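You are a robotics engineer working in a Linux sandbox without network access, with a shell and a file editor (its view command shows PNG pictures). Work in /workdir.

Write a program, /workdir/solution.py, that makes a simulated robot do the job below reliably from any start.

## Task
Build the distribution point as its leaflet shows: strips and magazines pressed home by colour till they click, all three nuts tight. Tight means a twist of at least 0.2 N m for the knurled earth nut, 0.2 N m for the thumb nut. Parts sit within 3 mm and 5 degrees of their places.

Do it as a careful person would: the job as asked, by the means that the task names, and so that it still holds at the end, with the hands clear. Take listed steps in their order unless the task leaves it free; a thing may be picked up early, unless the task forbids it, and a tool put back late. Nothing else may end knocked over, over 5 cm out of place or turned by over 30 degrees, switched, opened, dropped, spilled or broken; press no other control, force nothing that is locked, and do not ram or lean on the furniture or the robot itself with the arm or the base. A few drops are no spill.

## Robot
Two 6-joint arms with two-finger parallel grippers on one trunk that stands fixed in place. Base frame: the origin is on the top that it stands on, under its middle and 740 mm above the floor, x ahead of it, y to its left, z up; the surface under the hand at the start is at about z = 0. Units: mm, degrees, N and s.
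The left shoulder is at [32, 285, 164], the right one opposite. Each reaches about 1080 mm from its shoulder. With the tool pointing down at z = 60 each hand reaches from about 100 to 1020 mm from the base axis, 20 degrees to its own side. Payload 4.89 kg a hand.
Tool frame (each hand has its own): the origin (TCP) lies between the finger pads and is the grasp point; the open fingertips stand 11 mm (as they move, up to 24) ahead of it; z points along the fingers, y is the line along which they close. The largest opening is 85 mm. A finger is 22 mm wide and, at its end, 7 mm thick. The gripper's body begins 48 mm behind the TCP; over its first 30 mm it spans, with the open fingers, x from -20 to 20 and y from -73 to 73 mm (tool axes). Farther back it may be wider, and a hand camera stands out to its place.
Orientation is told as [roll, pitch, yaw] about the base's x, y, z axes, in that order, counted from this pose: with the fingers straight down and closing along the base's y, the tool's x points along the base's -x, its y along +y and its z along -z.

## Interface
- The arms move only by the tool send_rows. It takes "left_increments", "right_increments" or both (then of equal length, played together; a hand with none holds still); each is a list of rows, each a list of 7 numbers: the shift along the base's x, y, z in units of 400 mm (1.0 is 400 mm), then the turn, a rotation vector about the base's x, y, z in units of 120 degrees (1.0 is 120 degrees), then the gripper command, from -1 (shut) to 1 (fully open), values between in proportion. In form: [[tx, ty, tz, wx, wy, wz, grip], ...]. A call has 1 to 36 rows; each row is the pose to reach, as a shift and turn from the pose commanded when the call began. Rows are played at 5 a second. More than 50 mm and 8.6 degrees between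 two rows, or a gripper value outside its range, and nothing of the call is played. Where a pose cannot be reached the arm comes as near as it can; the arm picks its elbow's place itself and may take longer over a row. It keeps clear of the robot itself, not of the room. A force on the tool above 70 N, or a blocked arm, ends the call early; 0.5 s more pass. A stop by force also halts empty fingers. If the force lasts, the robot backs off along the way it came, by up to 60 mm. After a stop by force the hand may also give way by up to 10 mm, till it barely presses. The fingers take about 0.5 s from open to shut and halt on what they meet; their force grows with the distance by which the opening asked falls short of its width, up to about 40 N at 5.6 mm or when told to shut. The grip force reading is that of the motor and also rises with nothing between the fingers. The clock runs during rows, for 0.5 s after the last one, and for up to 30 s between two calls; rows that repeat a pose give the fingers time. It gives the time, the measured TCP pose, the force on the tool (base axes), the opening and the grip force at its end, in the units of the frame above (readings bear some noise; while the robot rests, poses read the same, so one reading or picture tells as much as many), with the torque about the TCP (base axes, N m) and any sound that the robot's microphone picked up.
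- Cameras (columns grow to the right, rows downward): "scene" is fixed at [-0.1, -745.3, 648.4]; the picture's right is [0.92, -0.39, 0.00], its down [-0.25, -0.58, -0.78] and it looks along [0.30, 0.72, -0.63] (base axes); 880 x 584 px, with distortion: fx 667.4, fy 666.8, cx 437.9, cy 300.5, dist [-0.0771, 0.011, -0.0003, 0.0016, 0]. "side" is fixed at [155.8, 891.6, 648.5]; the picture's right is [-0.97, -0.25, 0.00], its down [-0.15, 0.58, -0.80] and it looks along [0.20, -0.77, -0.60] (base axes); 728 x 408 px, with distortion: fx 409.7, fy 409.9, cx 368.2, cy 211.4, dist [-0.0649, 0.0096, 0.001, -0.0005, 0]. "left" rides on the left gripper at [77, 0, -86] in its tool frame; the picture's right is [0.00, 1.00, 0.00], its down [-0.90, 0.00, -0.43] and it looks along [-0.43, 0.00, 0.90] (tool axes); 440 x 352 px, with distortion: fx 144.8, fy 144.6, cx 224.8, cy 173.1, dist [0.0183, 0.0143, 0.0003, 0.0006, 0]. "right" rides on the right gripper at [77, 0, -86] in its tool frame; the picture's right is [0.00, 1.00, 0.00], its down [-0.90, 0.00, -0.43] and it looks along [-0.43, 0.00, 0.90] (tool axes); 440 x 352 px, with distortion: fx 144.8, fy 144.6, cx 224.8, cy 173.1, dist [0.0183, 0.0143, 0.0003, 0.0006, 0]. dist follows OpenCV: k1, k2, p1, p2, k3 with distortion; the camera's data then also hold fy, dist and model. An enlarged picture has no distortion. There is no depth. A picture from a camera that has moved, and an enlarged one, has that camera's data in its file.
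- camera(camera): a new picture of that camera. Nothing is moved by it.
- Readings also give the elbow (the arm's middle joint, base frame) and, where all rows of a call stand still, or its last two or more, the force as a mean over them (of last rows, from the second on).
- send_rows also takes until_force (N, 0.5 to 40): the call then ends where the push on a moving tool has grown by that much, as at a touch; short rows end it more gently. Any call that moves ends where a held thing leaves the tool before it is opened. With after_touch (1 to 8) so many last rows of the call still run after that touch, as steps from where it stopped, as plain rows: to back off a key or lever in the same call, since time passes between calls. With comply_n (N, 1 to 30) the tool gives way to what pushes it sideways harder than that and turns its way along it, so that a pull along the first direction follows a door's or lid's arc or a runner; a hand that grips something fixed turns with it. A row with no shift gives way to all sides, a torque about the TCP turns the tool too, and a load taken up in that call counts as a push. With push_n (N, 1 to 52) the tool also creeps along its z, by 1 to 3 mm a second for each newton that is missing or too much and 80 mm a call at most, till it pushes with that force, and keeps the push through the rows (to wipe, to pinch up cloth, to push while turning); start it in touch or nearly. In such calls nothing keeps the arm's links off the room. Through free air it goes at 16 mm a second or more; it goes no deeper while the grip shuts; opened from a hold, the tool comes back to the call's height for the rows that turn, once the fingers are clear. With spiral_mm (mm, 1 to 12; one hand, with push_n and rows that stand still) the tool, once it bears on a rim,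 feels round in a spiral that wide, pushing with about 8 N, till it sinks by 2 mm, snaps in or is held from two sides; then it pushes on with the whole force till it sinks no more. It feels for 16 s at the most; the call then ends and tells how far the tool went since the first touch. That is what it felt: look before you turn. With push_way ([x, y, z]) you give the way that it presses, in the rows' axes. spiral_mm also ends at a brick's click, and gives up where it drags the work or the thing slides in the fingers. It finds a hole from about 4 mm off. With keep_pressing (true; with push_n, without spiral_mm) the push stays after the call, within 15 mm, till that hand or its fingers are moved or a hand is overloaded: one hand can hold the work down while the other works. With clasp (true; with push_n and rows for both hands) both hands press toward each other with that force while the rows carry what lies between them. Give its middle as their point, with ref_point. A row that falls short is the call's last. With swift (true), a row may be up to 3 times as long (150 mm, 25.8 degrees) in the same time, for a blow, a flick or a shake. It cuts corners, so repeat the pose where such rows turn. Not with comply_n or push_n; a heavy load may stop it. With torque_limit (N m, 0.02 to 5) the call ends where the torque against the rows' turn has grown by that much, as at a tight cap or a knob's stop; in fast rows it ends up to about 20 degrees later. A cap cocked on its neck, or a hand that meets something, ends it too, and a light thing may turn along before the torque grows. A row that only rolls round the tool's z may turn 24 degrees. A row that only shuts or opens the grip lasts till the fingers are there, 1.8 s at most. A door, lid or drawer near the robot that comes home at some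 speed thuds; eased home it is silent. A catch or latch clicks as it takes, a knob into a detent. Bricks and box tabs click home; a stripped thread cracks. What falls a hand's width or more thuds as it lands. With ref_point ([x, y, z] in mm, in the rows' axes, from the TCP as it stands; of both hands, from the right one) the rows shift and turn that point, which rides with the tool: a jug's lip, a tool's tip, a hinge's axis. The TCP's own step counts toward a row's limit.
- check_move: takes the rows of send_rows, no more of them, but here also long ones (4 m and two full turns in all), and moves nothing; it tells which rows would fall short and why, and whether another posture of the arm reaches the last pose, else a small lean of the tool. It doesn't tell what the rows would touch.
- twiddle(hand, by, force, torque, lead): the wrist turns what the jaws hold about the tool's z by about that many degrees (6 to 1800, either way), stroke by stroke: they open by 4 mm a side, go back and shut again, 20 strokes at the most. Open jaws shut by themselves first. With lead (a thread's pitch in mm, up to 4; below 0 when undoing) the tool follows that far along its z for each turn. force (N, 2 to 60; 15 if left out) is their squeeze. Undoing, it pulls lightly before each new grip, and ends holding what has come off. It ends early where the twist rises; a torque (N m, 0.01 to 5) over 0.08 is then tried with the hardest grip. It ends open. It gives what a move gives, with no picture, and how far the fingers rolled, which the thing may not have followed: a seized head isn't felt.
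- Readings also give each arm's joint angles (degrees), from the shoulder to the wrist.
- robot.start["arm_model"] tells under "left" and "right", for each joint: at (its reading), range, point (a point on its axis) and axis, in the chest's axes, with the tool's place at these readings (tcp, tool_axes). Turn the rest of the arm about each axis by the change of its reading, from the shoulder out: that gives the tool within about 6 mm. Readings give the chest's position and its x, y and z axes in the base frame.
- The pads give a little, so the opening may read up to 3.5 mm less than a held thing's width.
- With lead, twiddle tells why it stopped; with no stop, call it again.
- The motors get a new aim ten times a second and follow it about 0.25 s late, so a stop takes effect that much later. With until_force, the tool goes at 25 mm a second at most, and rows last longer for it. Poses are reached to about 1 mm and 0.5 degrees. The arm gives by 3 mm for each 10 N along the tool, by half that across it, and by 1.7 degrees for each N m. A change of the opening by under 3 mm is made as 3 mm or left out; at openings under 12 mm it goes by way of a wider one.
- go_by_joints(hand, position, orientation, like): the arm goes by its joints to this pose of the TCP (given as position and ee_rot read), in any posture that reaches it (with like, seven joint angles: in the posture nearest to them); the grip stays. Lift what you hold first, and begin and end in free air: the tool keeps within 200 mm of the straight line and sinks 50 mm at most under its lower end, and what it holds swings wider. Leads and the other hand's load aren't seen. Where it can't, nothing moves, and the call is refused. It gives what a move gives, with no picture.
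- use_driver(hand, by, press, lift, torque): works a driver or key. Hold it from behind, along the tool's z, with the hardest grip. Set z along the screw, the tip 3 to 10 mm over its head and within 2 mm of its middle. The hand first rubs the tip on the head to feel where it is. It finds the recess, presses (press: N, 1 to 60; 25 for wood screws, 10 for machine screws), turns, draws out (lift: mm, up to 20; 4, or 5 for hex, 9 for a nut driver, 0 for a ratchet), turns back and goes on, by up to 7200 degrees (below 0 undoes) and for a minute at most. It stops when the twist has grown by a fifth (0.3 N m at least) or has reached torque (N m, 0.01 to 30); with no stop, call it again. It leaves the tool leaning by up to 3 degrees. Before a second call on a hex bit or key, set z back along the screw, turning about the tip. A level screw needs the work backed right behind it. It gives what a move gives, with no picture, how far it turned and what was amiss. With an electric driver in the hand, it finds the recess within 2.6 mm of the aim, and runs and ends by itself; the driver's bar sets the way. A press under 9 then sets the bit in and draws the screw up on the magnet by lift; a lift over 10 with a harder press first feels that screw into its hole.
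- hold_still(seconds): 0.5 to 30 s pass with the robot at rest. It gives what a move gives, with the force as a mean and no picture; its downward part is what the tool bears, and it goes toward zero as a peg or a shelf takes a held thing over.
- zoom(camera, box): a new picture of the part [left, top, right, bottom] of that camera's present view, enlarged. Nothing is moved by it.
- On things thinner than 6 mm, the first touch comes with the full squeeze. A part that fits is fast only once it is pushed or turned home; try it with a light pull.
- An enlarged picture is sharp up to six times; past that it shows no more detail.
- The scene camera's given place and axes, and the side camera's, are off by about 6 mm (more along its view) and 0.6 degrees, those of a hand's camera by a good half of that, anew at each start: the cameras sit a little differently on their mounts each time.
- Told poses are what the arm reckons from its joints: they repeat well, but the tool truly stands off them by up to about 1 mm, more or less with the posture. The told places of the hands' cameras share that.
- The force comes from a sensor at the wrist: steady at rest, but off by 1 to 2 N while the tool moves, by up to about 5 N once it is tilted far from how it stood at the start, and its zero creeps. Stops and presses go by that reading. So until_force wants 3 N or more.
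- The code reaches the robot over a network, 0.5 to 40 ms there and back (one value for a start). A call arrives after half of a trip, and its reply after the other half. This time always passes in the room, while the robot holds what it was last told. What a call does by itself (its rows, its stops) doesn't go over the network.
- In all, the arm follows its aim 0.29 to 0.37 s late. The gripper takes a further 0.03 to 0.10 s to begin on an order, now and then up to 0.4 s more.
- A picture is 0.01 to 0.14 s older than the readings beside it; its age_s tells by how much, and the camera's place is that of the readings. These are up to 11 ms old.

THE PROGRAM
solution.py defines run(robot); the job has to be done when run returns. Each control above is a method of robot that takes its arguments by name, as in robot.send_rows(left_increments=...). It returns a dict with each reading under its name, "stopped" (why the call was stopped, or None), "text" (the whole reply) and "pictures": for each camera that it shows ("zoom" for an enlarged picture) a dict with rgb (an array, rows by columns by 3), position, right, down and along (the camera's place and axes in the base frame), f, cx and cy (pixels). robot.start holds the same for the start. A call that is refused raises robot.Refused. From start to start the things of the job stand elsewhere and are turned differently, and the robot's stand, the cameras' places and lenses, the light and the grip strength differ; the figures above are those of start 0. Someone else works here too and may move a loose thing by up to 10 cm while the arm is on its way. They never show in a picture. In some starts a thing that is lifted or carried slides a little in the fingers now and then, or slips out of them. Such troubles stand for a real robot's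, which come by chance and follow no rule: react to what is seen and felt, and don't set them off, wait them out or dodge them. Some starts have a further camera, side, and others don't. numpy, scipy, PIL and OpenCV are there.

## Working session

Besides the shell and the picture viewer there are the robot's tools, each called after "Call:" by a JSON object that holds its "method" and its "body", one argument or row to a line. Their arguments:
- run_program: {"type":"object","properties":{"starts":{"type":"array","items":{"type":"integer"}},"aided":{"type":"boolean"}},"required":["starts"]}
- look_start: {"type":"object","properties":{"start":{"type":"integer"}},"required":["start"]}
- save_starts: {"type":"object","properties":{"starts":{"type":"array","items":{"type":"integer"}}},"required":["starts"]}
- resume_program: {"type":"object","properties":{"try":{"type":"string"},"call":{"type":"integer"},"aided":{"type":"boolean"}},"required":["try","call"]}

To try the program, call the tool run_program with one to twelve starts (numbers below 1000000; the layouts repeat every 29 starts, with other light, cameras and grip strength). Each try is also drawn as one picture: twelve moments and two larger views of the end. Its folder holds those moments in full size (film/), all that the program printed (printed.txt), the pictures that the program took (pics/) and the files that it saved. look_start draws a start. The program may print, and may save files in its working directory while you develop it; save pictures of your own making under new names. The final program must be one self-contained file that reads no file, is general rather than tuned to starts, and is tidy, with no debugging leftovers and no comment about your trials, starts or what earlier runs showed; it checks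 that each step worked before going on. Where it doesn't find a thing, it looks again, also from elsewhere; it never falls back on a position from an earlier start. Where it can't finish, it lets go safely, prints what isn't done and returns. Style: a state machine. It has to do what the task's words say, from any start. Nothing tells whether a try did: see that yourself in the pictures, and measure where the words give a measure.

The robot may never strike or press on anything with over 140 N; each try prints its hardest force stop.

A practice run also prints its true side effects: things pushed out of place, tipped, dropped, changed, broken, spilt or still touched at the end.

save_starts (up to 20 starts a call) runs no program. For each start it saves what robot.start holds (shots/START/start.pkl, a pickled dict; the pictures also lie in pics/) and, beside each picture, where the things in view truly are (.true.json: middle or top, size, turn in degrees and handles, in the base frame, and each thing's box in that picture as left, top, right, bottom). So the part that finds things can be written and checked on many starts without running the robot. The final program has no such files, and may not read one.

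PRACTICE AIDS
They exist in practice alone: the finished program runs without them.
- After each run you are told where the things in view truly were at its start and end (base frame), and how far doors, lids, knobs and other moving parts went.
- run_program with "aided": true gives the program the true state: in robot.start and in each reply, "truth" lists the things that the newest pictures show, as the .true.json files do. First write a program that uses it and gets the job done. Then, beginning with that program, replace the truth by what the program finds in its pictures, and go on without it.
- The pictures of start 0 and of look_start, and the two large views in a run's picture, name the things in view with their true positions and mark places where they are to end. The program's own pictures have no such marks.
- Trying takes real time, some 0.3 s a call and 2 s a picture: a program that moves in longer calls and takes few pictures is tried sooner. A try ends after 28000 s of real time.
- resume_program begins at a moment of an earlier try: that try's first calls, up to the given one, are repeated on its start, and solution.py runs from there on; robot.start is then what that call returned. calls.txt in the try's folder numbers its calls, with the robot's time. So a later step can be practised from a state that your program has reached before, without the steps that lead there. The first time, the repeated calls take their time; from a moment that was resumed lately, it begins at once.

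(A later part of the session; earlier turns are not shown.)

```bash
cd /workdir/dev; cat g_job.py
```

```text
# --------------------------------------------------------------------------------------------------- job

TORQUE = 0.3                    # N m, for every nut
PITCH = 1.0                     # of the threads
TOUCH = 6.0                     # a force that tells of a touch
HOME = 2.0                      # how far over its seat a part may read when it is home
PATIENCE = 12                   # setbacks with one part before the job is given up


class Job:
    """The state machine: each state is a method that does one step, checks it, and returns the next state."""

    def __init__(self, robot):
        self.robot, self.room = robot, Room(robot)
        self.eyes, self.case = Eyes(robot, self.room), self.room.case
        self.arm, self.part = self.room.arms[0], self.room.parts[0]
        self.way, self.yaw = None, 0.0          # how the part is gripped, and which way round it goes in
        self.setbacks = collections.Counter()   # with the present part: in all, by arm, and by way

    def run(self):
        state = self.begin
        while state:
            try:
                state = state()
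            except (Trouble, self.robot.Refused) as trouble:
                print(f"{self.part.name}: {trouble}")
                self.note_setback()
                state = self.recover if self.setbacks["all"] <= PATIENCE else self.give_up

    def note_setback(self):
        self.setbacks.update(["all", self.arm, (self.arm, self.yaw)] + [self.way[:4]] * bool(self.way) if self.way else ["all"])

    # what to do next

    def begin(self):
        """Raises both hands over everything."""
        for arm in self.room.arms:
            arm.slide(shift(z=max(0.0, 420 - arm.at[2, 3])) @ arm.at, FULL_OPENING, step=45)
        return self.choose

    def choose(self):
        """Goes on with the first part that is not done, from where it is."""
        part = next((part for part in self.room.parts if not part.done), None)
        if part is None:
            return self.finish
        if part is not self.part:
            self.part, self.way, self.setbacks = part, None, collections.Counter()
        if self.case.pose is None:
            return self.find
        if part.seated:
            return self.check
        if self.arm.part:
            return self.carry if nearest_axis(-self.arm.hold[2, :3])[2] > 0 else self.hand_over
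        return self.approach if part.pose is not None else self.find

    def find(self):
        """Looks where the missing thing was last, then over the whole table, then closer and from other sides."""
        missing = self.case if self.case.pose is None else self.part
        rounds = [[(missing.last_place, 300, yaw)] for yaw in (0, 135) if missing.last_place is not None]
        rounds += [[((245, y), 480, 0) for y in (-100, -350, 150, 400, -600, -850)]]
        rounds += [[((x, y), 330, yaw)] for y in (-100, -350, 150, -600, 400, -850) for x, yaw in ((120, 90), (420, -90))]
        for stations in rounds:
            for spot, height, yaw in stations:
                if self.room.sought():
                    self.visit(spot, height, yaw)
            if missing.pose is not None:
                return self.choose
        print(f"the {missing.name} was not found")
        return self.give_up

    def visit(self, spot, height, yaw):
        vantage = self.room.vantage(spot, height, yaw)
        if vantage:
            arm, tool = vantage
            self.room.make_way(arm, [tool])
            self.room.travel(arm, tool, None if arm.part else FULL_OPENING)
            if not arm.calibrated:
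                self.eyes.calibrate(arm)
            self.eyes.scan(arm)

    # picking up

    def grip_pose(self):
        return self.part.pose @ self.part.grip(nearest_axis(self.part.pose[2, :3]), *self.way[1:5])

    def approach(self):
        """Takes a hand over the part and measures it from there."""
        part = self.part
        self.way = self.room.best_pick(part, self.arm, self.setbacks)
        if self.way is None:
            part.lose(part.pose)
            raise Trouble("no way to grip it was found")
        arm = self.arm = self.way.arm
        tool = self.grip_pose()
        hover = tool @ shift(z=-HOVER)
        self.room.make_way(arm, [tool, hover])
        self.ready_camera(arm)
        self.room.travel(arm, hover, part.width(nearest_axis(part.pose[2, :3])) + self.way.extra)
        self.eyes.measure_lying(arm, part, 12)
        distance, angle = gap(tool, self.grip_pose())
        return self.grip if distance < 7 and angle < 10 else self.approach

    def ready_camera(self, arm):
        """Calibrates the arm's camera if the survey did not."""
        for park in PARKS:
            if not arm.calibrated:
                self.room.travel(arm, arm.tool_pose(park), FULL_OPENING)
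                self.eyes.calibrate(arm)

    def grip(self):
        """Feels down round the part, looks once more, shuts the fingers and lifts it."""
        arm, part = self.arm, self.part
        arm.engaged = True
        arm.slide(self.grip_pose() @ shift(z=-HOVER * 0.6))
        self.reach_in(arm, self.grip_pose())
        self.eyes.measure_lying(arm, part, 4.5)
        arm.send([self.grip_pose()] * 2, until_force=TOUCH)
        self.take(arm, part.pose)
        part.pose = None
        if part.is_over(self.case.pose, arm.at @ arm.hold):
            self.yaw = heading(inv(self.case.pose) @ arm.at @ arm.hold)
            return self.press
        arm.slide(shift(z=lift_of(part)) @ arm.at)
        arm.engaged = False
        self.eyes.measure_hold(arm)
        return self.choose

    def reach_in(self, arm, tool):
        if arm.feel(tool[:3, 3] - arm.at[:3, 3], TOUCH):
            raise Trouble("the open fingers met something")

    def take(self, arm, at):
        """Shuts the fingers on the part, which has that pose."""
        hold = self.part.squared(inv(arm.at) @ at)
        arm.set_fingers(0)
        if abs(arm.opening - self.part.width(nearest_axis(-hold[2, :3]))) > 4:
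            raise Trouble(f"the fingers shut to {arm.opening} mm, which is not its width")
        arm.part, arm.hold = self.part, hold

    def hand_over(self):
        """Passes a part that was picked up on its side to the other hand, which takes it from its top."""
        giver, part = self.arm, self.part
        taker, meetings = self.room.other(giver), self.room.meetings(giver)
        if not meetings:
            return self.put_down
        _, given, grip = meetings[self.setbacks["all"] % len(meetings)]
        self.room.make_way(giver, [given])
        self.ready_camera(taker)
        self.room.travel(giver, given)
        self.eyes.measure_hold(giver)
        self.room.travel(taker, giver.at @ giver.hold @ grip @ shift(z=-HOVER), part.kind.width + 20)
        taker.engaged = True
        taker.slide(self.eyes.measure_offered(taker) @ grip @ shift(z=-HOVER * 0.6))
        self.reach_in(taker, self.eyes.measure_offered(taker) @ grip)
        self.take(taker, self.eyes.measure_offered(taker))
        self.arm, giver.part = taker, None
        giver.engaged, taker.engaged = True, False
        self.withdraw(giver, 18)
        self.eyes.measure_hold(taker)
        return self.choose

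    def put_down(self):
        """Sets the part down on the table, to be gripped anew."""
        arm, part = self.arm, self.part
        self.note_setback()
        tool = self.room.free_spot(arm)
        hover = shift(z=lift_of(part)) @ tool
        self.room.make_way(arm, [tool, hover])
        self.room.travel(arm, hover)
        arm.engaged = True
        arm.feel((0, 0, -lift_of(part) - 15), TOUCH)
        at = arm.at @ arm.hold
        part.pose = on_table(*apply(at, part.middle)[:2], heading(at)) @ part.resting(nearest_axis(at[2, :3]))
        arm.part = None
        self.withdraw(arm, 10)
        return self.choose if self.setbacks["all"] <= PATIENCE else self.give_up

    def withdraw(self, arm, extra):
        """Opens the fingers by so much more and draws the empty hand back."""
        if extra:
            arm.set_fingers(arm.opening + extra)
        arm.feel(-arm.at[:3, 2] * HOVER * 0.5, 2 * TOUCH)
        arm.slide(arm.at @ shift(z=-HOVER * 0.5))
        arm.engaged = False

    # fitting

    def seat_pose(self):
        """The tool's pose with the held part at its seat."""
        return self.case.pose @ self.part.seat @ turn(Z, self.yaw) @ inv(self.arm.hold)

    def height(self):
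        """How far over its seat the held part is."""
        return self.arm.at[2, 3] - self.seat_pose()[2, 3]

    def carry(self):
        """Takes the part high over its seat, and measures the case and the hold from there."""
        arm, part = self.arm, self.part
        options = self.room.seat_options(arm, part, arm.hold)
        if not options or self.setbacks[arm] % 4 == 3:
            return self.put_down
        self.yaw = max((merit - 4 * self.setbacks[arm, yaw], yaw) for merit, yaw in options)[1]
        tool = self.seat_pose()
        hover = self.room.hover_over(arm, tool, part, arm.hold)[0]
        self.room.make_way(arm, [tool, hover])
        self.room.travel(arm, hover)
        self.eyes.measure_lying(arm, self.case, 9)
        self.eyes.measure_hold(arm)
        distance, angle = gap(tool, self.seat_pose())
        return self.line_up if distance < 7 and angle < 5 else self.carry

    def line_up(self):
        """Lowers the part till it hangs just over the case, and lines it up there by sight."""
        arm, over = self.arm, shift(z=self.part.kind.entry + GAUGE)
        if np.linalg.norm((arm.at - self.seat_pose())[:2, 3]) > 20:
            self.room.travel(arm, over @ self.seat_pose())
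        arm.engaged = True
        arm.slide(shift(z=max(0.0, self.height() - over[2, 3]) / 2) @ over @ self.seat_pose())
        arm.slide(over @ self.seat_pose())
        for _ in range(4):
            self.eyes.measure_hold(arm)
            if not self.eyes.measure_both(arm):
                raise Trouble("it could not be seen together with its seat")
            distance, angle = gap(arm.at, over @ self.seat_pose())
            arm.slide(over @ self.seat_pose())
            if distance < 1.0 and angle < 0.7:
                return self.press
        raise Trouble("it could not be lined up")

    def press(self):
        """Feels the part down into its seat, and presses it home."""
        arm, kind = self.arm, self.part.kind
        sounds = self.sink(TOUCH)
        if self.height() > kind.inside:
            sounds += self.sink(2 * TOUCH)
        if self.height() > kind.inside:
            sounds += arm.send([arm.at] * 2, push_n=10, spiral_mm=3)["text"]
        if self.height() > kind.inside:
            raise Trouble(f"it stays {self.height():.1f} mm over its seat")
        if kind is NUT:
            return self.tighten
        sounds += self.sink(kind.push)
        if kind.snaps and "snap" not in sounds:
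            sounds += self.sink(kind.push + 6)
        if self.height() > HOME or kind.snaps and "snap" not in sounds and not arm.feel((0, 0, 5), TOUCH, 1):
            raise Trouble(f"it did not go home, and is {self.height():.1f} mm over its seat")
        return self.release

    def sink(self, force):
        """Lowers the part till it meets the force; gives the reply's text, which tells of sounds."""
        self.arm.feel((0, 0, -self.height() - 4 - 0.35 * force), force)
        return self.arm.reply["text"]

    def tighten(self):
        """Runs the nut down its thread till the twist reaches the torque."""
        arm, part = self.arm, self.part
        hold = inv(part.grip(Z))
        self.yaw = heading(inv(self.case.pose) @ arm.at @ hold)
        height = self.height()
        if gap(arm.hold, hold @ turn(Z, heading(inv(hold) @ arm.hold)))[0] > 1.5:
            arm.set_fingers(arm.opening + 12)
            arm.slide(shift(z=height) @ self.case.pose @ part.seat @ turn(Z, self.yaw) @ inv(hold))
        arm.part, arm.hold, part.seated = None, hold, True
        for _ in range(7):
            reply = arm.twiddle(by=720, force=15, torque=TORQUE, lead=PITCH)
            if reply["stopped"]:
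                break
            arm.slide(shift(z=self.height()) @ self.seat_pose())
        part.tight = "torque asked" in (reply["stopped"] or "")
        if not part.tight:
            raise Trouble(f"it did not get tight: {reply['stopped'] or 'it turns on and on'}")
        self.withdraw(arm, 0)
        return self.check

    def release(self):
        arm, part = self.arm, self.part
        arm.part, part.seated = None, True
        self.withdraw(arm, 3.4 if part.kind is MAGAZINE else 8)
        return self.check

    def check(self):
        """Looks whether the part sits at its seat now that the hand has let go."""
        arm, part = self.arm, self.part
        if np.linalg.norm((arm.at - self.case.pose @ part.seat)[:3, 3]) > 220:
            arm, tool = self.room.vantage((self.case.pose @ part.seat)[:2, 3], 200, 0)
            self.room.make_way(arm, [tool])
            self.room.travel(arm, tool)
        self.eyes.measure_lying(arm, self.case, 9)
        seat, at = self.case.pose @ part.seat, self.eyes.measure_seated(arm, part)
        if at is None:
            part.seated = False
            part.lose(seat)
            raise Trouble("it is not at its seat")
        distance, angle = gap(seat, at)
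        if distance > 2.8 or angle > 4 or part.kind is NUT and not part.tight:
            part.seated, part.pose = False, at
            raise Trouble(f"it sits {distance:.1f} mm and {angle:.1f} degrees off its seat")
        part.done = True
        print(f"{part.name}: done")
        return self.choose

    # ending

    def recover(self):
        """Finds out what the hands hold, and takes them back into free air."""
        reply = self.robot.hold_still(seconds=0.5)
        for arm in self.room.arms:
            arm.read(reply)
            arm.at = arm.measured
            if arm.part and arm.opening < arm.part.width(nearest_axis(-arm.hold[2, :3])) - 6:
                arm.part.lose(arm.at @ arm.hold)
                arm.part = None
        for arm in self.room.arms:
            if arm.engaged and not arm.part:
                self.withdraw(arm, 8 if arm.grip == -1 else 0)
            elif arm.engaged and arm.feel((0, 0, 40), 2 * TOUCH):
                return self.release
            arm.engaged = False
        return self.choose

    def give_up(self):
        """Sets down what is held, and tells what is not done."""
        print("not done:", ", ".join(part.name for part in self.room.parts if not part.done))
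        for step in (self.recover, self.put_down):
            with contextlib.suppress(Trouble, self.robot.Refused):
                if step == self.recover or self.arm.part:
                    step()
        return self.finish

    def finish(self):
        """Takes the hands clear."""
        for arm in self.room.arms:
            with contextlib.suppress(Trouble, self.robot.Refused):
                if arm.at[2, 3] < 250:
                    self.room.travel(arm, arm.tool_pose(PARKS[0]))


def run(robot):
    Job(robot).run()
```

```bash
cd /workdir/dev; cat a_geom.py b_things.py
```

```text
"""Builds the distribution point: earth bar and nut, grommets, strips, magazines, cover and thumb nuts.

The hand cameras are calibrated on the fingers, every thing is measured by fitting its edges to enlarged
pictures, and a state machine takes the parts through find, pick, turn over, fit and check.
Units are mm, degrees, N and s; poses are 4 x 4 matrices in the base frame unless named otherwise.
"""
import collections
import contextlib
import dataclasses
import functools
import itertools
import math
import typing

import cv2
import numpy as np
from scipy.spatial.transform import Rotation

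# ---------------------------------------------------------------------------------------------- geometry

X, Y, Z = np.eye(3)


def pose(rot=None, at=(0, 0, 0)):
    out = np.eye(4)
    if rot is not None:
        out[:3, :3] = rot
    out[:3, 3] = at
    return out


def shift(x=0.0, y=0.0, z=0.0):
    return pose(at=(x, y, z))


def rotvec_matrix(radians):
    return cv2.Rodrigues(np.asarray(radians, float))[0]


def turn(axis, degrees):
    return pose(rotvec_matrix(np.asarray(axis, float) * math.radians(degrees)))


def inv(p):
    return pose(p[:3, :3].T, -p[:3, :3].T @ p[:3, 3])


def apply(p, points):
    return np.asarray(points, float) @ p[:3, :3].T + p[:3, 3]


def unit(v):
    return v / np.maximum(np.linalg.norm(v, axis=-1, keepdims=True), 1e-12)


def rotvec_of(p):
    """The turn of a pose as a rotation vector in degrees."""
    return Rotation.from_matrix(p[:3, :3]).as_rotvec(degrees=True)


def from_twist(twist):
    """A pose from a shift and a rotation vector in degrees."""
    return pose(rotvec_matrix(np.radians(twist[3:])), twist[:3])


def to_twist(p):
    return np.concatenate([p[:3, 3], rotvec_of(p)])


def gap(a, b):
    """Distance and angle between two poses."""
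    d = to_twist(inv(a) @ b)
    return np.linalg.norm(d[:3]), np.linalg.norm(d[3:])


def heading(p):
    return math.degrees(math.atan2(p[1, 0], p[0, 0]))


def on_table(x, y, yaw):
    return shift(x, y) @ turn(Z, yaw)


def wrap(degrees):
    return (degrees + 180.0) % 360.0 - 180.0


def lattice(*axes):
    return np.stack(np.meshgrid(*axes, indexing="ij"), -1)


def ramp(values, low, high):
    return np.clip((values - low) / (high - low), 0, 1)


class Solid:
    """A rigid thing made of boxes and upright cylinders, with the edges that a picture of it shows."""

    def __init__(self, boxes=(), cylinders=(), rings=(), lines=(), spacing=2.0):
        # boxes: (x0, x1, y0, y1, z0, z1, colour); cylinders: (x, y, radius, z0, z1, colour)
        # rings: (x, y, z, radius) and lines: (start, end) are further edges; a colour ending in "~" shows none
        spans = np.array([b[:6] for b in boxes], float).reshape(-1, 3, 2)
        self.low, self.high = spans.min(2), spans.max(2)
        self.cylinders = np.array([c[:5] for c in cylinders], float).reshape(-1, 5)
        self.colours = [b[6] for b in boxes] + [c[5] for c in cylinders]
        self.spacing = spacing
        c = self.cylinders
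        self.all_low = np.vstack([self.low, np.c_[c[:, :2] - c[:, 2:3], c[:, 3]]])
        self.all_high = np.vstack([self.high, np.c_[c[:, :2] + c[:, 2:3], c[:, 4]]])
        self.bounds = np.array([self.all_low.min(0), self.all_high.max(0)])
        self.corners = np.array(list(itertools.product(*self.bounds.T)))
        edges = [*self._box_edges(), *self._round_edges(rings), *self._line_edges(lines)]
        edges = np.vstack(edges) if edges else np.zeros((0, 9))
        self.points, self.tangents, self.outward = edges[:, :3], edges[:, 3:6], edges[:, 6:]

    def piece_at(self, points):
        """The index of the last piece that holds each point, or -1."""
        p = points[:, None]
        c = self.cylinders
        in_box = ((p > self.low) & (p < self.high)).all(2)
        in_cylinder = (np.hypot(p[..., 0] - c[:, 0], p[..., 1] - c[:, 1]) < c[:, 2]) \
            & (p[..., 2] > c[:, 3]) & (p[..., 2] < c[:, 4])
        inside = np.hstack([in_box, in_cylinder])
        return np.where(inside.any(1), inside.shape[1] - 1 - inside[:, ::-1].argmax(1), -1)

    def _true_edges(self, points, tangents, first, second):
        """Keeps the points where the surface bends or changes its colour."""
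        offsets = np.array([a * first + b * second for a, b in ((1, 1), (1, -1), (-1, -1), (-1, 1))])
        pieces = np.array([self.piece_at(points + 0.03 * o) for o in offsets])
        names = np.array(self.colours + [""])[pieces]
        filled = pieces >= 0
        kinds = np.array([len(set(n) - {""}) for n in names.T])
        count = filled.sum(0)
        keep = ((count == 1) | (count == 3) | ((count == 2) & (kinds == 2))) & ~np.char.endswith(names, "~").any(0)
        outward = unit((offsets * ~filled[..., None]).sum(0))
        return np.hstack([points, tangents, outward])[keep]

    def _box_edges(self):
        for low, high in zip(self.low, self.high):
            for axis in range(3):
                length = high[axis] - low[axis]
                if length < 2.5:
                    continue
                count = max(1, int(length / self.spacing))
                u, v = (axis + 1) % 3, (axis + 2) % 3
                for a, b in itertools.product((low[u], high[u]), (low[v], high[v])):
                    points = np.zeros((count, 3))
                    points[:, axis] = low[axis] + (np.arange(count) + 0.5) * length / count
                    points[:, u], points[:, v] = a, b
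                    along, first, second = (np.tile(np.eye(3)[k], (count, 1)) for k in (axis, u, v))
                    yield self._true_edges(points, along, first, second)

    def _round_edges(self, rings):
        circles = [(x, y, z, r, False) for x, y, r, z0, z1 in self.cylinders for z in (z0, z1)]
        for x, y, z, radius, drawn in circles + [(*ring, True) for ring in rings]:
            count = max(16, int(2 * math.pi * radius / self.spacing))
            angle = np.arange(count) * 2 * math.pi / count
            radial = np.c_[np.cos(angle), np.sin(angle), np.zeros(count)]
            points, tangents, up = (x, y, z) + radius * radial, np.cross(Z, radial), np.tile(Z, (count, 1))
            yield np.hstack([points, tangents, up]) if drawn else self._true_edges(points, tangents, radial, up)

    @staticmethod
    def _line_edges(lines, count=12):
        for start, end in np.array(lines, float):
            points = np.linspace(start, end, count)
            yield np.hstack([points, np.tile(unit(end - start), (count, 1)), np.zeros((count, 3))])

    def edges_from(self, eye):
        """Edge points, their tangents and outward directions, with the outlines of cylinders seen from the eye."""
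        points, tangents, outward = [self.points], [self.tangents], [self.outward]
        for (x, y, radius, z0, z1), colour in zip(self.cylinders, self.colours[len(self.low):]):
            count = int((z1 - z0) / self.spacing)
            distance = math.hypot(eye[0] - x, eye[1] - y)
            if count < 2 or distance < 1.5 * radius or colour.endswith("~"):
                continue
            for sign in (1, -1):
                angle = math.atan2(eye[1] - y, eye[0] - x) + sign * math.acos(radius / distance)
                radial = np.array([math.cos(angle), math.sin(angle), 0.0])
                heights = z0 + (np.arange(count) + 0.5) * (z1 - z0) / count
                points.append((x, y, 0) + radius * radial + heights[:, None] * Z)
                tangents.append(np.tile(Z, (count, 1)))
                outward.append(np.tile(radial, (count, 1)))
        return np.vstack(points), np.vstack(tangents), np.vstack(outward)

    def first_hit(self, starts, ends, margin=0.0):
        """For each segment the piece that it meets first (or -1), and how far along it that is."""
        starts, ends = np.broadcast_arrays(starts, ends)
        way = ends - starts
        way = np.where(np.abs(way) < 1e-9, 1e-9, way)
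        a = (self.all_low - margin - starts[:, None]) / way[:, None]
        b = (self.all_high + margin - starts[:, None]) / way[:, None]
        enter, leave = np.minimum(a, b).max(2), np.maximum(a, b).min(2)
        if len(self.cylinders):
            offset = starts[:, None, :2] - self.cylinders[:, :2]
            square = (way[:, :2] ** 2).sum(1)[:, None]
            middle = -(offset * way[:, None, :2]).sum(2) / square
            spread = middle ** 2 - ((offset ** 2).sum(2) - (self.cylinders[:, 2] + margin) ** 2) / square
            half = np.where(spread > 0, np.sqrt(np.abs(spread)), -1e9)
            n = len(self.low)
            enter[:, n:] = np.maximum(enter[:, n:], middle - half)
            leave[:, n:] = np.minimum(leave[:, n:], middle + half)
        enter = np.where((enter < leave) & (leave > 0) & (enter < 1), enter, np.inf)
        depth = enter.min(1)
        return np.where(np.isfinite(depth), enter.argmin(1), -1), depth

    def distance(self, points):
        """How far each point is from the pieces' bounding boxes (below 0 inside)."""
        d = np.maximum(self.all_low - points[:, None], points[:, None] - self.all_high)
        return (np.linalg.norm(np.maximum(d, 0), axis=2) + np.minimum(d.max(2), 0)).min(1)


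def mirrored(boxes, x=False, y=False):
    """The boxes together with their mirror images."""
    boxes = list(boxes)
    if x:
        boxes += [(-b[1], -b[0], *b[2:]) for b in boxes]
    if y:
        boxes += [(b[0], b[1], -b[3], -b[2], *b[4:]) for b in boxes]
    return boxes


# ------------------------------------------------------------------------------------------------ things
# Each thing's frame has its origin under its middle as it stands upright, x along its length.

ROW_Y = {"green": -12.0, "orange": 26.0, "blue": 64.0}     # the strips' rows across the case
STUD_Y, POST_X, SLOT_X = -60.0, 87.0, 65.0
WALL_TOP, STUD_TOP, POST_TOP, COVER_TOP = 31.0, 45.0, 98.0, 56.0
HANDLE = (-34.45, 34.45, -6.7, 6.7, 54, 74.3)


def case_solid(colour, fine):
    boxes = [(-106, 106, -94, 94, 0, 4.5, "grey"), (-106, 106, 90.1, 94, 0, WALL_TOP, "grey"),
             (-53, 53, -94, -90.1, 0, WALL_TOP, "grey"), (-106, 106, -94, -90.1, 0, 11.1, "grey"),
             (-35.8, 35.8, STUD_Y - 10.3, STUD_Y + 10.3, 1, 20.7, "grey")]
    boxes += mirrored([(102.1, 106, -94, 94, 0, WALL_TOP, "grey"), (77, 106, -94, -90.1, 0, WALL_TOP, "grey"),
                       (52.35, 65.7, -27.8, 80, 1, 20.9, "grey")], x=True)
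    boxes += [(-52, 52, y - 7, y + 7, 3, 4.5, stripe) for stripe, y in ROW_Y.items()]
    cylinders = [(0, STUD_Y, 3, 10, STUD_TOP - 1.2, "brass")]
    for x in (POST_X, -POST_X):
        cylinders += [(x, 0, 2.9, 20, POST_TOP - 1.6, "grey"), (x, 0, 6, 1, 29.4, "grey")]
    if fine:
        boxes += mirrored([(52.6, 66.1, y - 13.5, y + 13.5, 19, 29.4, "grey~") for y in ROW_Y.values()], x=True)
        boxes += mirrored([(24, 34.5, STUD_Y + s * 7, STUD_Y + s * 10.5, 10, 25, "grey~") for s in (1, -1)], x=True)
    return Solid(boxes, cylinders, spacing=3.0)


def strip_solid(colour, fine):
    boxes = [(-62, 62, -10, 10, 0, 19.8, colour)] + mirrored([(-52, 52, 3, 9, 19, 24.6, colour)], y=True)
    return Solid(boxes + mirrored([(-51.3, 51.3, 3, 9, 24.5, 31.4, "white")], y=True), spacing=1.5)


def magazine_solid(colour, fine):
    boxes = [(-57.75, 57.75, -10.95, 10.95, 10.8, 27.4, colour), (-48, 48, -2.8, 2.8, 1.6, 11, "brass")]
    boxes += mirrored([(52.5, 57.75, -10.95, 10.95, 0, 11, colour)], x=True)
    if fine:
        boxes += [(-53, 53, -6.45, 6.45, 27, 27.8, "black")]
        boxes += [(10.4 * i - 50.55, 10.4 * i - 43.05, -5.15, 5.15, 27, 28.5, "white") for i in range(10)]
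    else:
        boxes += [(-52, 52, -6, 6, 27, 28, "white")]
    return Solid(boxes, spacing=1.5)


def bar_solid(colour, fine):
    rings = [(0, 0, 12, 3.8)] + [(x, 0, 12, 2.95) for x in (-30, -21, 21, 30)]
    return Solid([(-35.75, 35.75, -6.85, 6.85, 0, 12, colour)], rings=rings, spacing=1.0)


def grommet_solid(colour, fine):
    boxes = mirrored([(-15.9, 15.9, 2.55, 7.45, 0, 19.2, colour)], y=True) + [(-11.6, 11.6, -4, 4, 0, 19.2, colour)]
    return Solid(boxes, spacing=1.0)


def nut_solid(colour, fine):
    cylinders = [(0, 0, 12.8, 5, 15.2, colour), (0, 0, 8, 0, 6, colour)]
    return Solid(cylinders=cylinders, rings=[(0, 0, 15.6, 3.2)], spacing=1.0)


def cover_solid(colour, fine):
    """The cover's opaque parts: its rim, corner posts, handle and the rings round its holes."""
    boxes = mirrored([(102.8, 106.25, -94.25, 94.25, 0, 7.8, colour)], x=True)
    boxes += mirrored([(-106.25, 106.25, 90.8, 94.25, 0, 7.8, colour)], y=True)
    boxes += mirrored([(102.8, 106.25, 90.8, 94.25, 0, 54, colour)], x=True, y=True)
    rings = [(x, 0, 54.1, r) for x in (POST_X, -POST_X) for r in (3.9, 9.35)]
    return Solid(boxes + [(*HANDLE, colour)], rings=rings, spacing=2.0)


@dataclasses.dataclass(frozen=True)
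class Kind:
    """What all things of one kind have in common."""
    name: str
    solid: typing.Callable      # makes its shape from a colour, in fine or in coarse detail
    patch: tuple                # by which it is noticed from above: length, width, height, and breadth of its border
    rests: tuple = ((0, 0, 1),)     # its own axes that may point up as it lies on the table
    width: float = 0.0          # between the fingers, as it stands upright
    tips: float = 3.0           # how far over its underside the fingertips stay
    entry: float = 0.0          # how far over its seat it first meets the case
    inside: float = 0.0         # how far over its seat it is surely past that rim
    push: float = 10.0          # the force that takes it home
    snaps: bool = False


SIDES = ((0, 0, 1), (0, 1, 0), (0, -1, 0))
CASE = Kind("case", case_solid, (212, 188, 10, 9))
COVER = Kind("cover", cover_solid, CASE.patch, width=14, tips=59, entry=14, inside=5)
BAR = Kind("bar", bar_solid, (72, 15, 8, 8), width=14, tips=2, entry=23, inside=2)
NUT = Kind("nut", nut_solid, (24, 24, 9, 12), width=26, tips=4, entry=11, inside=8.5)
GROMMET = Kind("grommet", grommet_solid, (32, 17, 11, 9), width=15, entry=20, inside=14, push=18)
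STRIP = Kind("strip", strip_solid, (120, 24, 16, 12), SIDES, width=20, entry=9, inside=4.5, push=32, snaps=True)
MAGAZINE = Kind("magazine", magazine_solid, STRIP.patch, SIDES, width=22, tips=6, entry=11, inside=5, push=32, snaps=True)


class Thing:
    """A thing of the job: its shape, its seat in the case, and where it is believed to be."""

    def __init__(self, name, kind, colour, seat=(0, 0, 0)):
        self.name, self.kind, self.colour, self.seat = name, kind, colour, shift(*seat)
        self.solid, self.sketch = kind.solid(colour, True), kind.solid(colour, False)
        self.halo = "black" if kind is COVER else colour        # the shade that should not go on round it
        low, high = self.solid.bounds
        self.size, self.middle = high - low, (low + high) / 2
        top = COVER_TOP if kind is COVER else high[2]
        blocks = [(low[0], high[0], low[1], high[1], 0, top, "~")] + [(*HANDLE, "~")] * (kind is COVER)
        self.block = self.solid if kind is CASE else Solid(blocks)
        hull = lattice(*[np.linspace(a, b, 2 + int((b - a) / 30)) for a, b in zip(low, (*high[:2], top))]).reshape(-1, 3)
        self.hull = np.c_[hull, np.zeros(len(hull))]
        self.pose = None        # in the base frame, while it lies loose
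        self.score = 0.0        # how well it matched the picture there
        self.last_place = None  # where to look first when it is lost
        self.seated = False     # it sits at its seat, or (a nut) on its thread
        self.tight = False      # a nut has taken the torque
        self.done = False

    def lose(self, at):
        self.pose, self.score, self.last_place = None, 0.0, apply(at, self.middle)[:2]

    def is_over(self, case, at):
        """Whether with that pose it stands upright in the way into its seat."""
        offset = inv(case @ self.seat) @ at
        lined_up = self.kind is NUT or abs(offset[1, 0]) < 0.05
        return lined_up and offset[2, 2] > 0.99 and np.linalg.norm(offset[:2, 3]) < 2.5 and offset[2, 3] < self.kind.inside

    def resting(self, up):
        """Its pose with the given axis of its own upward and its middle over the origin of the table."""
        up = np.asarray(up, float)
        along = Z if up[0] else X
        lying = pose(np.array([along, np.cross(up, along), up]))
        return shift(z=abs(up @ self.size) / 2) @ lying @ pose(at=-self.middle)

    def width(self, up):
        """The opening of fingers that hold it from the side of that axis."""
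        return self.kind.width if up[2] else self.size[2]

    def grip(self, up, yaw=0.0, along=0.0, lean=0.0, tilt=0.0):
        """The tool's pose in the thing's frame for a grip from the side of that axis.

        The tool leans about the line along which its fingers close, and tilts across that line.
        """
        tips = (self.kind.tips if up[2] > 0 else 3.0) + np.abs(np.sin(np.radians([lean, tilt]))) @ (11, 19)
        turned = turn(Z, yaw) @ turn(Y, lean) @ turn(X, tilt) @ TOOL_DOWN
        return inv(self.resting(up)) @ shift(along, 0, tips) @ turned @ shift(z=-fingertip(self.width(up)))

    def squared(self, hold):
        """Its pose in the tool frame once the pads have lined it up between them."""
        across = unit(hold[1, :3] * (1, 1, 0)) if self.kind is NUT else nearest_axis(hold[1, :3])
        turned = rotvec_matrix(np.cross(hold[:3, :3] @ across, Y)) @ hold[:3, :3]
        return pose(turned, apply(hold, self.middle) * (1, 0, 1) - turned @ self.middle)


def nearest_axis(direction):
    return np.sign(direction) * (np.arange(3) == np.abs(direction).argmax())


def make_parts():
    """The parts in the leaflet's order."""
    parts = [Thing("earth bar", BAR, "brass", (0, STUD_Y, 22)), Thing("earth nut", NUT, "brass", (0, STUD_Y, 34))]
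    ends = (("first", 1), ("second", -1))
    parts += [Thing(f"{name} grommet", GROMMET, "black", (end * SLOT_X, -92, 12)) for name, end in ends]
    parts += [Thing(f"{colour} {kind.name}", kind, colour, (0, y, z))
              for kind, z in ((STRIP, 22), (MAGAZINE, 43)) for colour, y in ROW_Y.items()]
    parts += [Thing("cover", COVER, "grey", (0, 0, 32))]
    return parts + [Thing(f"{name} thumb nut", NUT, "black", (end * POST_X, 0, 32 + COVER_TOP)) for name, end in ends]
```

```bash
cd /workdir/dev; cat c_vision.py f_eyes.py
```

```text
# ------------------------------------------------------------------------------------------------ vision

SHADES = ("green", "orange", "blue", "brass", "black", "white", "grey", "wood")
CELL = 2.5                      # the pitch of maps of the table


def camera_pose(picture):
    axes = np.c_[picture["right"], picture["down"], picture["along"]]
    return pose(Rotation.from_matrix(axes).as_matrix(), picture["position"])


def sample(image, pixels, smooth=cv2.INTER_LINEAR):
    """The image's values at an (m, n, 2) array of pixels."""
    return cv2.remap(image, np.ascontiguousarray(pixels, np.float32), None, smooth, borderMode=cv2.BORDER_REPLICATE)


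def twists_within(reach, step):
    """Twists on a grid that reaches so far to both sides in each of the six directions."""
    counts = np.round(np.divide(reach, step)).astype(int)
    return lattice(*[np.arange(-n, n + 1) for n in counts]).reshape(-1, 6) * np.asarray(step, float)


def twisted(start, frame, twist):
    """The pose after a twist that is given in the frame's axes and about its origin."""
    return frame @ from_twist(twist) @ inv(frame) @ start


def shades_of(rgb):
    """How much each pixel looks like each of the SHADES, with the table's wood as the reference."""
    red, green, blue = np.log(cv2.GaussianBlur(rgb.astype(np.float32), (0, 0), 0.5) + 10).transpose(2, 0, 1)
    warm, cold, light = red - green, blue - green, (red + green + blue) / 3
    woody = (np.abs(warm - 0.15) < 0.12) & (np.abs(cold + 0.26) < 0.12)
    if woody.mean() > 0.08:
        warm, cold = warm - np.median(warm[woody]) + 0.17, cold - np.median(cold[woody]) - 0.24
        light = light - np.median(light[woody])
    else:
        light = light - np.median(light)
    chroma = np.hypot(warm, cold)
    neutral, dark = ramp(chroma, 0.2, 0.1), ramp(light, -0.5, -0.8)
    return np.array([ramp(np.minimum(-warm, -warm - 1.2 * cold), 0.08, 0.2),
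                     ramp(warm, 0.27, 0.38) * ramp(cold, -0.1, -0.2),
                     ramp(cold, 0.12, 0.28),
                     ramp(-cold - 1.4 * warm, 0.07, 0.17) * ramp(warm, -0.08, -0.02),
                     dark * ramp(chroma, 0.45, 0.35),
                     neutral * ramp(light, -0.3, 0.0),
                     neutral * (1 - dark),
                     ramp(np.hypot(warm - 0.17, cold + 0.24), 0.14, 0.07) * (1 - dark)])


class View:
    """An enlarged picture of a hand camera, and the ways to lay a model over it."""

    def __init__(self, picture, mount):
        self.rgb = picture["rgb"]
        self.size = np.array(self.rgb.shape[1::-1])
        self.f, self.centre = picture["f"], np.array([picture["cx"], picture["cy"]])
        self.pose = camera_pose(picture) @ mount
        self.eye = self.pose[:3, 3]
        self.tone = 16 * np.sqrt(self.rgb.astype(np.float32) + 4)
        self.shades = shades_of(self.rgb)
        self.free = np.ones(self.rgb.shape[:2], np.uint8)       # pixels that the robot does not fill
        self.screens = []                                       # (solid, pose) of what may stand in the way

    def blank_out(self, balls):
        angle = np.radians(np.arange(0, 360, 30))[:, None]
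        for *middle, radius in balls:
            if apply(inv(self.pose), middle)[2] > radius + 20:
                first = unit(np.cross(middle - self.eye, self.pose[:3, 0]))
                second = unit(np.cross(middle - self.eye, first))
                rim = self.project(middle + (radius + 3) * (first * np.cos(angle) + second * np.sin(angle)))
                cv2.fillConvexPoly(self.free, rim.round().astype(np.int32), 0)

    def project(self, points):
        local = apply(inv(self.pose), points)
        return local[..., :2] / np.maximum(local[..., 2:], 1.0) * self.f + self.centre

    def project_twisted(self, points, frame, twists):
        """Pixels of the points for each of the twists."""
        seen = inv(self.pose) @ frame
        turns = seen[:3, :3] @ Rotation.from_rotvec(twists[:, 3:], degrees=True).as_matrix()
        local = apply(inv(frame), points).astype(np.float32) @ turns.transpose(0, 2, 1).astype(np.float32)
        local += apply(seen, twists[:, :3])[:, None].astype(np.float32)
        return local[..., :2] / local[..., 2:] * np.float32(self.f) + self.centre.astype(np.float32)

    def scale(self, point):
        """Pixels to a millimetre at this point."""
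        return self.f / max(apply(inv(self.pose), point)[2], 1.0)

    def indices(self, pixels):
        """The rows and columns of the nearest pixels."""
        nearest = np.clip(pixels + 0.5, 0, self.size - 1).astype(int)
        return nearest[..., 1], nearest[..., 0]

    def covers(self, pixels, border=0.0):
        inside = ((pixels >= border) & (pixels <= self.size - 1 - border)).all(-1)
        return inside & (self.free[self.indices(pixels)] > 0)

    def shows(self, points, border=0.0):
        """Which points lie in the picture with nothing known in front of them."""
        shown = self.covers(self.project(points), border)
        for solid, at in self.screens:
            shown &= solid.first_hit(apply(inv(at), points), apply(inv(at), self.eye), 1.0)[0] < 0
        return shown

    # colours

    def plan(self, shade, cells):
        """The shade at each of a map's cells, and which of them the picture covers."""
        pixels = self.project(cells)
        return sample(self.shades[SHADES.index(shade)], pixels), self.covers(pixels)

    def notice(self, shade, patch, count):
        """The likeliest places (score, x, y, yaw) of a patch of this shade with another shade round it."""
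        length, width, height, border = patch
        cells = lattice(np.arange(-100, 760, CELL), self.eye[1] + np.arange(-450, 450, CELL), [height])[:, :, 0]
        amount, covered = self.plan(shade, cells)
        amount = (amount * covered).astype(np.float32)
        reach = np.arange(-math.ceil(math.hypot(length, width) / 2 / CELL) - 4, 1) * CELL
        offsets = lattice(*[np.r_[reach, -reach[-2::-1]]] * 2)
        yaws, scores = np.arange(0, 180, 180 if length == width else 7.5), []
        for yaw in yaws:
            beyond = (np.abs(offsets @ turn(Z, yaw)[:2, :2]) - (length / 2, width / 2)).max(2)
            inside, around = ramp(beyond, 1.25, -1.25) * (beyond >= -border), 1.0 * ((beyond > 3) & (beyond < 9))
            scores.append(cv2.filter2D(amount, -1, inside / inside.sum() - around / around.sum()))
        best, places = np.max(scores, 0), []
        while len(places) < count and best.max() > 0.18:
            row, column = np.unravel_index(best.argmax(), best.shape)
            yaw = yaws[np.argmax([score[row, column] for score in scores])]
            places.append((best[row, column], *cells[row, column, :2], yaw))
            along = (cells[..., :2] - cells[row, column, :2]) @ turn(Z, yaw)[:2, :2]
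            best[(np.abs(along) < (0.7 * length, 0.8 * width)).all(2)] = 0
        return places

    def surface(self, solid, at, shade):
        """Points of the solid's visible surface and of a halo round it, their shades and weights, and the share shown."""
        corners = self.project(apply(at, solid.corners))
        halo = 4 * self.scale(apply(at, solid.bounds.mean(0)))
        low, high = corners.min(0) - halo, corners.max(0) + halo
        step = math.sqrt(np.prod(high - low) / 2500)
        pixels = lattice(np.arange(low[0], high[0], step), np.arange(low[1], high[1], step)).reshape(-1, 2)
        rays = 2000 * np.c_[(pixels - self.centre) / self.f, np.ones(len(pixels))] @ self.pose[:3, :3].T
        eye, ends = apply(inv(at), self.eye), apply(inv(at), self.eye + rays)
        near, depth = solid.first_hit(eye, ends, 3.5)
        rays, ends, depth = rays[near >= 0], ends[near >= 0], depth[near >= 0]
        piece, inner = solid.first_hit(eye, ends)
        points = self.eye + rays * np.where(piece >= 0, inner, depth)[:, None]
        shades = np.array([SHADES.index(name.strip("~")) for name in solid.colours + [shade]])[piece]
        shown = self.shows(points)
        inside = shown & (piece >= 0)
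        weights = 1 / np.sqrt(np.bincount(shades[inside], minlength=len(SHADES)) + 20)[shades]    # small patches count
        weights *= np.where(piece >= 0, 1.0, -0.7) / max(weights[inside].sum(), 1)
        return points[shown], shades[shown], weights[shown], inside.sum() / max((piece >= 0).sum(), 1)

    def likeness(self, solid, at, shade):
        """How well the picture's colours fit the solid (1 at best), and the share of it that is in view."""
        points, shades, weights, shown = self.surface(solid, at, shade)
        return self.shades[(shades, *self.indices(self.project(points)))] @ weights, shown

    # edges

    def outline(self, solid, at, border):
        """The solid's visible edge points, and the edges' normals in the picture."""
        eye = apply(inv(at), self.eye)
        points, tangents, outward = solid.edges_from(eye)
        free = solid.first_hit(points + 0.1 * (outward + unit(eye - points)), eye)[0] < 0
        points, ahead = apply(at, points[free]), apply(at, (points + 0.1 * tangents)[free])
        shown = self.shows(points, border)
        return points[shown], unit(self.project(ahead[shown]) - self.project(points[shown]))[:, ::-1] * (1, -1)

    def nearest_edges(self, pixels, normals, reach):
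        """How far along each normal the picture has an edge, and how strong that is."""
        steps = np.arange(-reach - 1, reach + 1.01, 0.5)
        lines = pixels[:, None] + steps[:, None] * normals[:, None]
        along = (normals[:, ::-1] * (1, -1))[:, None]
        profile = sum(sample(self.tone, lines + k * along, cv2.INTER_CUBIC) for k in range(-2, 3)) / 5
        slope = np.linalg.norm(profile[:, 3:] - profile[:, :-3], axis=2) / 1.5
        steps = (steps[3:] + steps[:-3]) / 2
        peaks = (slope[:, 1:-1] > slope[:, :-2]) & (slope[:, 1:-1] >= slope[:, 2:])
        merit = peaks * np.sqrt(slope[:, 1:-1]) * np.exp(-0.5 * (steps[1:-1] / (0.6 * reach)) ** 2)
        best, rows = merit.argmax(1) + 1, np.arange(len(pixels))
        before, top, after = slope[rows, best - 1], slope[rows, best], slope[rows, best + 1]
        offsets = steps[best] + 0.25 * (before - after) / np.minimum(before - 2 * top + after, -1e-6)
        return np.where(peaks.any(1), offsets, reach), np.where(peaks.any(1), top, 0.0)

    def fit(self, solid, start, frame, spread, reach=1.5, twist=(0,) * 6):
        """Fits a pose to the edges within reach (mm); spread is its uncertainty in the frame's six directions.

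        Gives the pose, and the share of the solid's edges that the picture bears out.
        """
        twist, spread, share = np.array(twist, float), np.array(spread, float), 0.0
        scale = self.scale(apply(start, solid.bounds.mean(0)))
        fine = max(1.5, 0.5 * scale)
        for window in [*np.geomspace(max(reach * scale, fine), fine, 4), fine]:
            points, normals = self.outline(solid, twisted(start, frame, twist), window + 3)
            if len(points) < 12:
                return start, 0.0
            offsets, strength = self.nearest_edges(self.project(points), normals, window)
            nudged = self.project_twisted(points, frame, np.vstack([np.zeros(6), 0.1 * np.eye(6)]))
            slopes = ((nudged[1:] - nudged[0]) * normals).sum(2).T / 0.1
            trust = np.clip((strength - 1.5) / 6, 0, 1) * 60 / len(points) / (fine / 5) ** 2
            step = np.zeros(6)
            for width in np.geomspace(window, max(window / 3, fine / 2), 4):
                weights = trust / (1 + ((offsets - slopes @ step) / width) ** 2) ** 2
                step = np.linalg.solve(slopes.T @ (slopes * weights[:, None]) + np.diag(spread ** -2.0),
                                       slopes.T @ (weights * offsets) - twist / spread ** 2)
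            twist += step
            share = np.mean((np.abs(offsets - slopes @ step) < 0.45 * fine) & (strength > 2.5))
        return twisted(start, frame, twist), share

    def edge_field(self):
        """The direction of the edge at each pixel, as a vector at the doubled angle."""
        soft = cv2.GaussianBlur(self.tone, (0, 0), 0.9)
        across, down = (cv2.Sobel(soft, cv2.CV_32F, *order) / 8 for order in ((1, 0), (0, 1)))
        tensor = np.dstack([(across ** 2 - down ** 2).sum(2), (2 * across * down).sum(2)])
        return tensor / (np.linalg.norm(tensor, axis=2, keepdims=True) + 16)

    def search(self, solid, start, frame, spread, reach, step, shade=None, tries=3):
        """Like fit, but begins at the most promising twists within reach; a shade lets the colours count too.

        Gives the pose and how well it fits (1 at best).
        """
        twists, coarse = twists_within(reach, step), max(step[:3])
        blur = max(0.8, 0.4 * coarse * self.scale(apply(start, solid.bounds.mean(0))))
        field = cv2.GaussianBlur(self.edge_field, (0, 0), blur)
        scores = np.full(len(twists), -1.0)
        for turned in np.unique(twists[:, 3:], axis=0):
            members, middle = (twists[:, 3:] == turned).all(1), np.r_[0, 0, 0, turned]
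            at, shifts = twisted(start, frame, middle), twists[members] - middle
            points, normals = self.outline(solid, at, 2)
            if len(points) < 12:
                continue
            keep = slice(None, None, 1 + len(points) // 250)
            wanted = np.c_[normals[keep, 0] ** 2 - normals[keep, 1] ** 2, 2 * normals[keep, 0] * normals[keep, 1]]
            scores[members] = (sample(field, self.project_twisted(points[keep], frame, shifts)) * wanted).sum(2).mean(1)
            if shade:
                points, shades, weights, _ = self.surface(solid, at, shade)
                scores[members] += self.shades[(shades, *self.indices(self.project_twisted(points, frame, shifts)))] @ weights
        results = []
        for _ in range(tries):
            best = twists[scores.argmax()]
            at, share = self.fit(solid, start, frame, spread, coarse, best)
            results.append((at, (share + self.likeness(solid, at, shade)[0]) / 2 if shade else share))
            scores[(np.abs(twists - best) < 1.5 * np.array(step)).all(1)] = -2
        return max(results, key=lambda result: result[1])


# -------------------------------------------------------------------------------------------------- eyes

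OVERVIEW = (89, 0, 361, 218)    # of a hand camera's picture: what lies under and ahead of the camera
FINGERS = (135, 150, 315, 294)
CONFIRMED = 0.55                # the score that a close look has to reach
UNMOVED = (0.5, 0.3, 0.15, 0.15, 0.3, 0.3)      # how well a hold is known while the part has not slid


def pads_solid():
    """The edges that the open fingers show to their camera, in the tool frame."""
    half = FULL_OPENING / 2
    lines = np.array([((11, half + 6.3, -25.6), (11, half + 6.3, 4)), ((11, half + 1.27, -25.6), (11, half + 1.27, 4)),
                      ((11, half + 2, -26.6), (11, half + 6, -26.6)), ((-11.3, half, -21.6), (-11.3, half, 4)),
                      ((-4, half, 11), (4, half, 11)), ((10, half + 1.5, 8.57), (10, half + 5.5, 8.57))])
    return Solid([(0, 1, 0, 1, -20, -19, "~")], lines=[*lines, *(lines * (1, -1, 1))])


def level_frame(thing, at):
    """An upright frame at the thing's middle, with x along its length."""
    return pose(turn(Z, heading(at))[:3, :3], apply(at, thing.middle))


def around(thing, at, margin):
    """The corners of a box that holds the thing with a margin."""
    return apply(at, thing.solid.corners + margin * np.sign(thing.solid.corners - thing.middle))


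class Eyes:
    """Finds and measures things with the hand cameras."""

    def __init__(self, robot, room):
        self.robot, self.room = robot, room

    def look(self, arm, box):
        picture = self.robot.zoom(camera=arm.side, box=[int(edge) for edge in box])["pictures"]["zoom"]
        arm.at = camera_pose(picture) @ inv(CAMERA)
        view = View(picture, arm.mount)
        view.blank_out(np.vstack([TRUNK, self.room.other(arm).body(), *arm.links(arm.stance(arm.at))[:2]]))
        return view

    def look_at(self, arm, points):
        """A view that is enlarged as far as it can be with the points in it."""
        local = apply(inv(arm.at @ CAMERA @ arm.mount), points)
        slopes = np.clip(local[:, :2] / np.maximum(local[:, 2:], 10), -2, 2)
        square, (k1, k2) = (slopes ** 2).sum(1, keepdims=True), arm.lens.get("dist", (0, 0))[:2]
        pixels = slopes * (1 + k1 * square + k2 * square ** 2) * arm.lens["f"] + (arm.lens["cx"], arm.lens["cy"])
        size = np.array(arm.lens["rgb"].shape[1::-1])
        low, high = np.clip(pixels.min(0), 0, size), np.clip(pixels.max(0), 0, size)
        span = size * np.clip(((high - low + 6) / size).max(), 1 / 6, 1)
        corner = np.clip((low + high - span) / 2, 0, size - span)
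        return self.look(arm, (*corner, *(corner + span)))

    def screen(self, view, target, at):
        """Tells the view what may stand before the target: the hands and the other things."""
        def extent(solid, where):
            pixels = view.project(apply(where, solid.corners))
            return pixels.min(0), pixels.max(0)

        arms = self.room.arms
        things = [*self.room.placed(), *((arm.part, arm.at @ arm.hold) for arm in arms if arm.part)]
        solids = [(thing.solid if thing.kind is COVER else thing.block, where) for thing, where in things if thing is not target]
        solids += [(hand_solid(round(arm.opening)), arm.at) for arm in arms if np.linalg.norm(arm.at[:3, 3] - view.eye) < 300]
        low, high = extent(target.solid, at)
        view.screens = [(solid, where) for solid, where in solids
                        if (extent(solid, where)[0] < high + 20).all() and (extent(solid, where)[1] > low - 20).all()]

    def calibrate(self, arm):
        """Finds how the camera truly sits on the hand, from the open fingers in its picture."""
        view = self.look(arm, FINGERS)
        told = arm.at @ CAMERA
        pads, share = view.search(pads_solid(), arm.at, told, (4, 4, 6, 0.4, 0.4, 0.4), (7, 7, 12, 0, 0, 0), (1, 1, 1.5, 1, 1, 1))
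        if share > CONFIRMED:
            arm.mount, arm.calibrated = inv(told) @ arm.at @ inv(pads) @ view.pose, True

    # finding

    def scan(self, arm):
        """Maps the bare table under the camera, and looks there for the things that are not surely found."""
        room = self.room
        view = self.look(arm, OVERVIEW)
        view.blank_out(moved(hand_balls(round(arm.opening)), arm.at) + (0, 0, 0, 5))
        wood, covered = view.plan("wood", room.cells)
        room.note_bare(cv2.morphologyEx(((wood > 0.5) & covered).astype(np.uint8), cv2.MORPH_OPEN, np.ones((2, 2))))
        for patch, shade in sorted({(thing.kind.patch, thing.colour) for thing in room.sought()}, reverse=True):
            for _, x, y, yaw in view.notice(shade, patch, 5):
                wanted = any((thing.kind.patch, thing.colour) == (patch, shade) for thing in room.sought())
                if wanted and room.may_hold(patch, x, y):
                    self.identify(arm, shade, patch, on_table(x, y, yaw))

    def identify(self, arm, shade, patch, frame):
        """Takes a closer look at a patch, and notes the thing of its shade that matches it best."""
        reach = 20 if patch == CASE.patch else 10
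        view = self.look_at(arm, apply(frame, lattice((-1, 1), (-1, 1), (0, 1)).reshape(-1, 3)
                                       * (patch[0] / 2 + reach, patch[1] / 2 + reach, 2 * patch[2])))
        sightings = []
        for thing in {thing.kind: thing for thing in self.room.things if thing.colour == shade}.values():
            swing = (0, 1) if thing.kind is NUT else (20, 10) if thing.kind is GROMMET else (6, 3)
            for up, yaw in itertools.product(thing.kind.rests, (0, 90, 180, 270) if thing.kind is CASE else (0,)):
                guess = frame @ turn(Z, yaw) @ thing.resting(up)
                view.screens = [(hand_solid(round(arm.opening)), arm.at)]
                at, score = view.search(thing.sketch, guess, frame, (30, 30, 0.3, 0.1, 0.1, 30),
                                        (reach, reach, 0, 0, 0, swing[0]), (2.5, 2.5, 1, 1, 1, swing[1]), thing.halo, 1)
                shown = view.likeness(thing.sketch, at, thing.halo)[1]
                sightings.append((score - 0.3 * max(0.0, 0.8 - shown), thing, at))
        score, thing, at = max(sightings, key=lambda sighting: sighting[0])
        if score > LIKELY:
            self.room.note_sighting(thing, at, score)

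    # measuring

    def measure(self, view, thing, guess, frame, spread, reach, step):
        """The thing's pose near the guess, or None if the view doesn't show it there."""
        self.screen(view, thing, guess)
        at, score = view.search(thing.solid, guess, frame, spread, reach, step, thing.halo)
        return at if score > CONFIRMED else None

    def refine(self, view, thing, guess, frame, spread):
        """A pose that is nearly known, made exact; None if the view doesn't bear it out."""
        self.screen(view, thing, guess)
        at, share = view.fit(thing.solid, guess, frame, spread)
        return at if share > 0.35 else None

    def measure_lying(self, arm, thing, reach):
        """Measures a thing where it should lie; it counts as lost if it isn't there."""
        view = self.look_at(arm, around(thing, thing.pose, reach))
        swing = 0 if thing.kind is NUT else min(12.0, math.degrees(reach / thing.size[0]))
        at = self.measure(view, thing, thing.pose, level_frame(thing, thing.pose), (10, 10, 0.5, 0.2, 0.2, 10),
                          (reach, reach, 0, 0, 0, swing), (1.5, 1.5, 1, 1, 1, max(swing / 3, 0.1)))
        if at is None:
            thing.lose(thing.pose)
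            raise Trouble(f"the {thing.name} is not where it was")
        thing.pose, thing.score = at, 1.0
        return view

    def measure_hold(self, arm):
        """Measures how the part sits in the fingers, where it may have slid or swung."""
        part = arm.part
        view = self.look_at(arm, around(part, arm.at @ arm.hold, 10))
        guess = arm.at @ arm.hold
        at = self.measure(view, part, guess, arm.at, (8, 0.8, 8, 0.5, 8, 0.5), (15, 0, 15, 0, 12, 0), (1.5, 1, 1.5, 1, 3, 1))
        if at is None:
            raise Trouble(f"the {part.name} is not seen in the fingers")
        if np.less(gap(guess, at), (2.0, 2.5)).all():
            at = view.fit(part.solid, guess, arm.at, UNMOVED)[0]
        arm.hold = inv(arm.at) @ at

    def measure_offered(self, arm):
        """The pose of the part that the other hand holds out to this one."""
        giver = self.room.other(arm)
        part, guess = giver.part, giver.at @ giver.hold
        view = self.look_at(arm, around(part, guess, 8))
        at = self.measure(view, part, guess, guess @ pose(at=part.middle), (3, 3, 3, 1, 1, 1), (4.5, 4.5, 4.5, 0, 0, 0), (1.5,) * 6)
        if at is None:
            raise Trouble("it is not seen in the other hand")
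        return at

    def measure_both(self, arm):
        """Measures the held part and the case round its seat in one picture; tells whether it could."""
        part, case = arm.part, self.room.case
        seat = case.pose @ part.seat
        view = self.look_at(arm, np.vstack([around(part, arm.at @ arm.hold, 3), around(part, seat, 14)]))
        held = self.refine(view, part, arm.at @ arm.hold, arm.at, UNMOVED)
        found = self.refine(view, case, case.pose, seat, (1, 1, 0.5, 0.1, 0.1, 0.3))
        if held is not None and found is not None:
            arm.hold, case.pose = inv(arm.at) @ held, found
        return held is not None and found is not None

    def measure_seated(self, arm, part):
        """The pose of a part that should sit at its seat, or None if it isn't about there."""
        seat = self.room.case.pose @ part.seat
        view = self.look_at(arm, around(part, seat, 12))
        return self.measure(view, part, seat, level_frame(part, seat), (1.5, 1.5, 5, 1, 3, 2),
                            (1.5, 1.5, part.kind.entry, 0, 0, 0), (1.5, 1.5, 1.5, 1, 1, 1))
```

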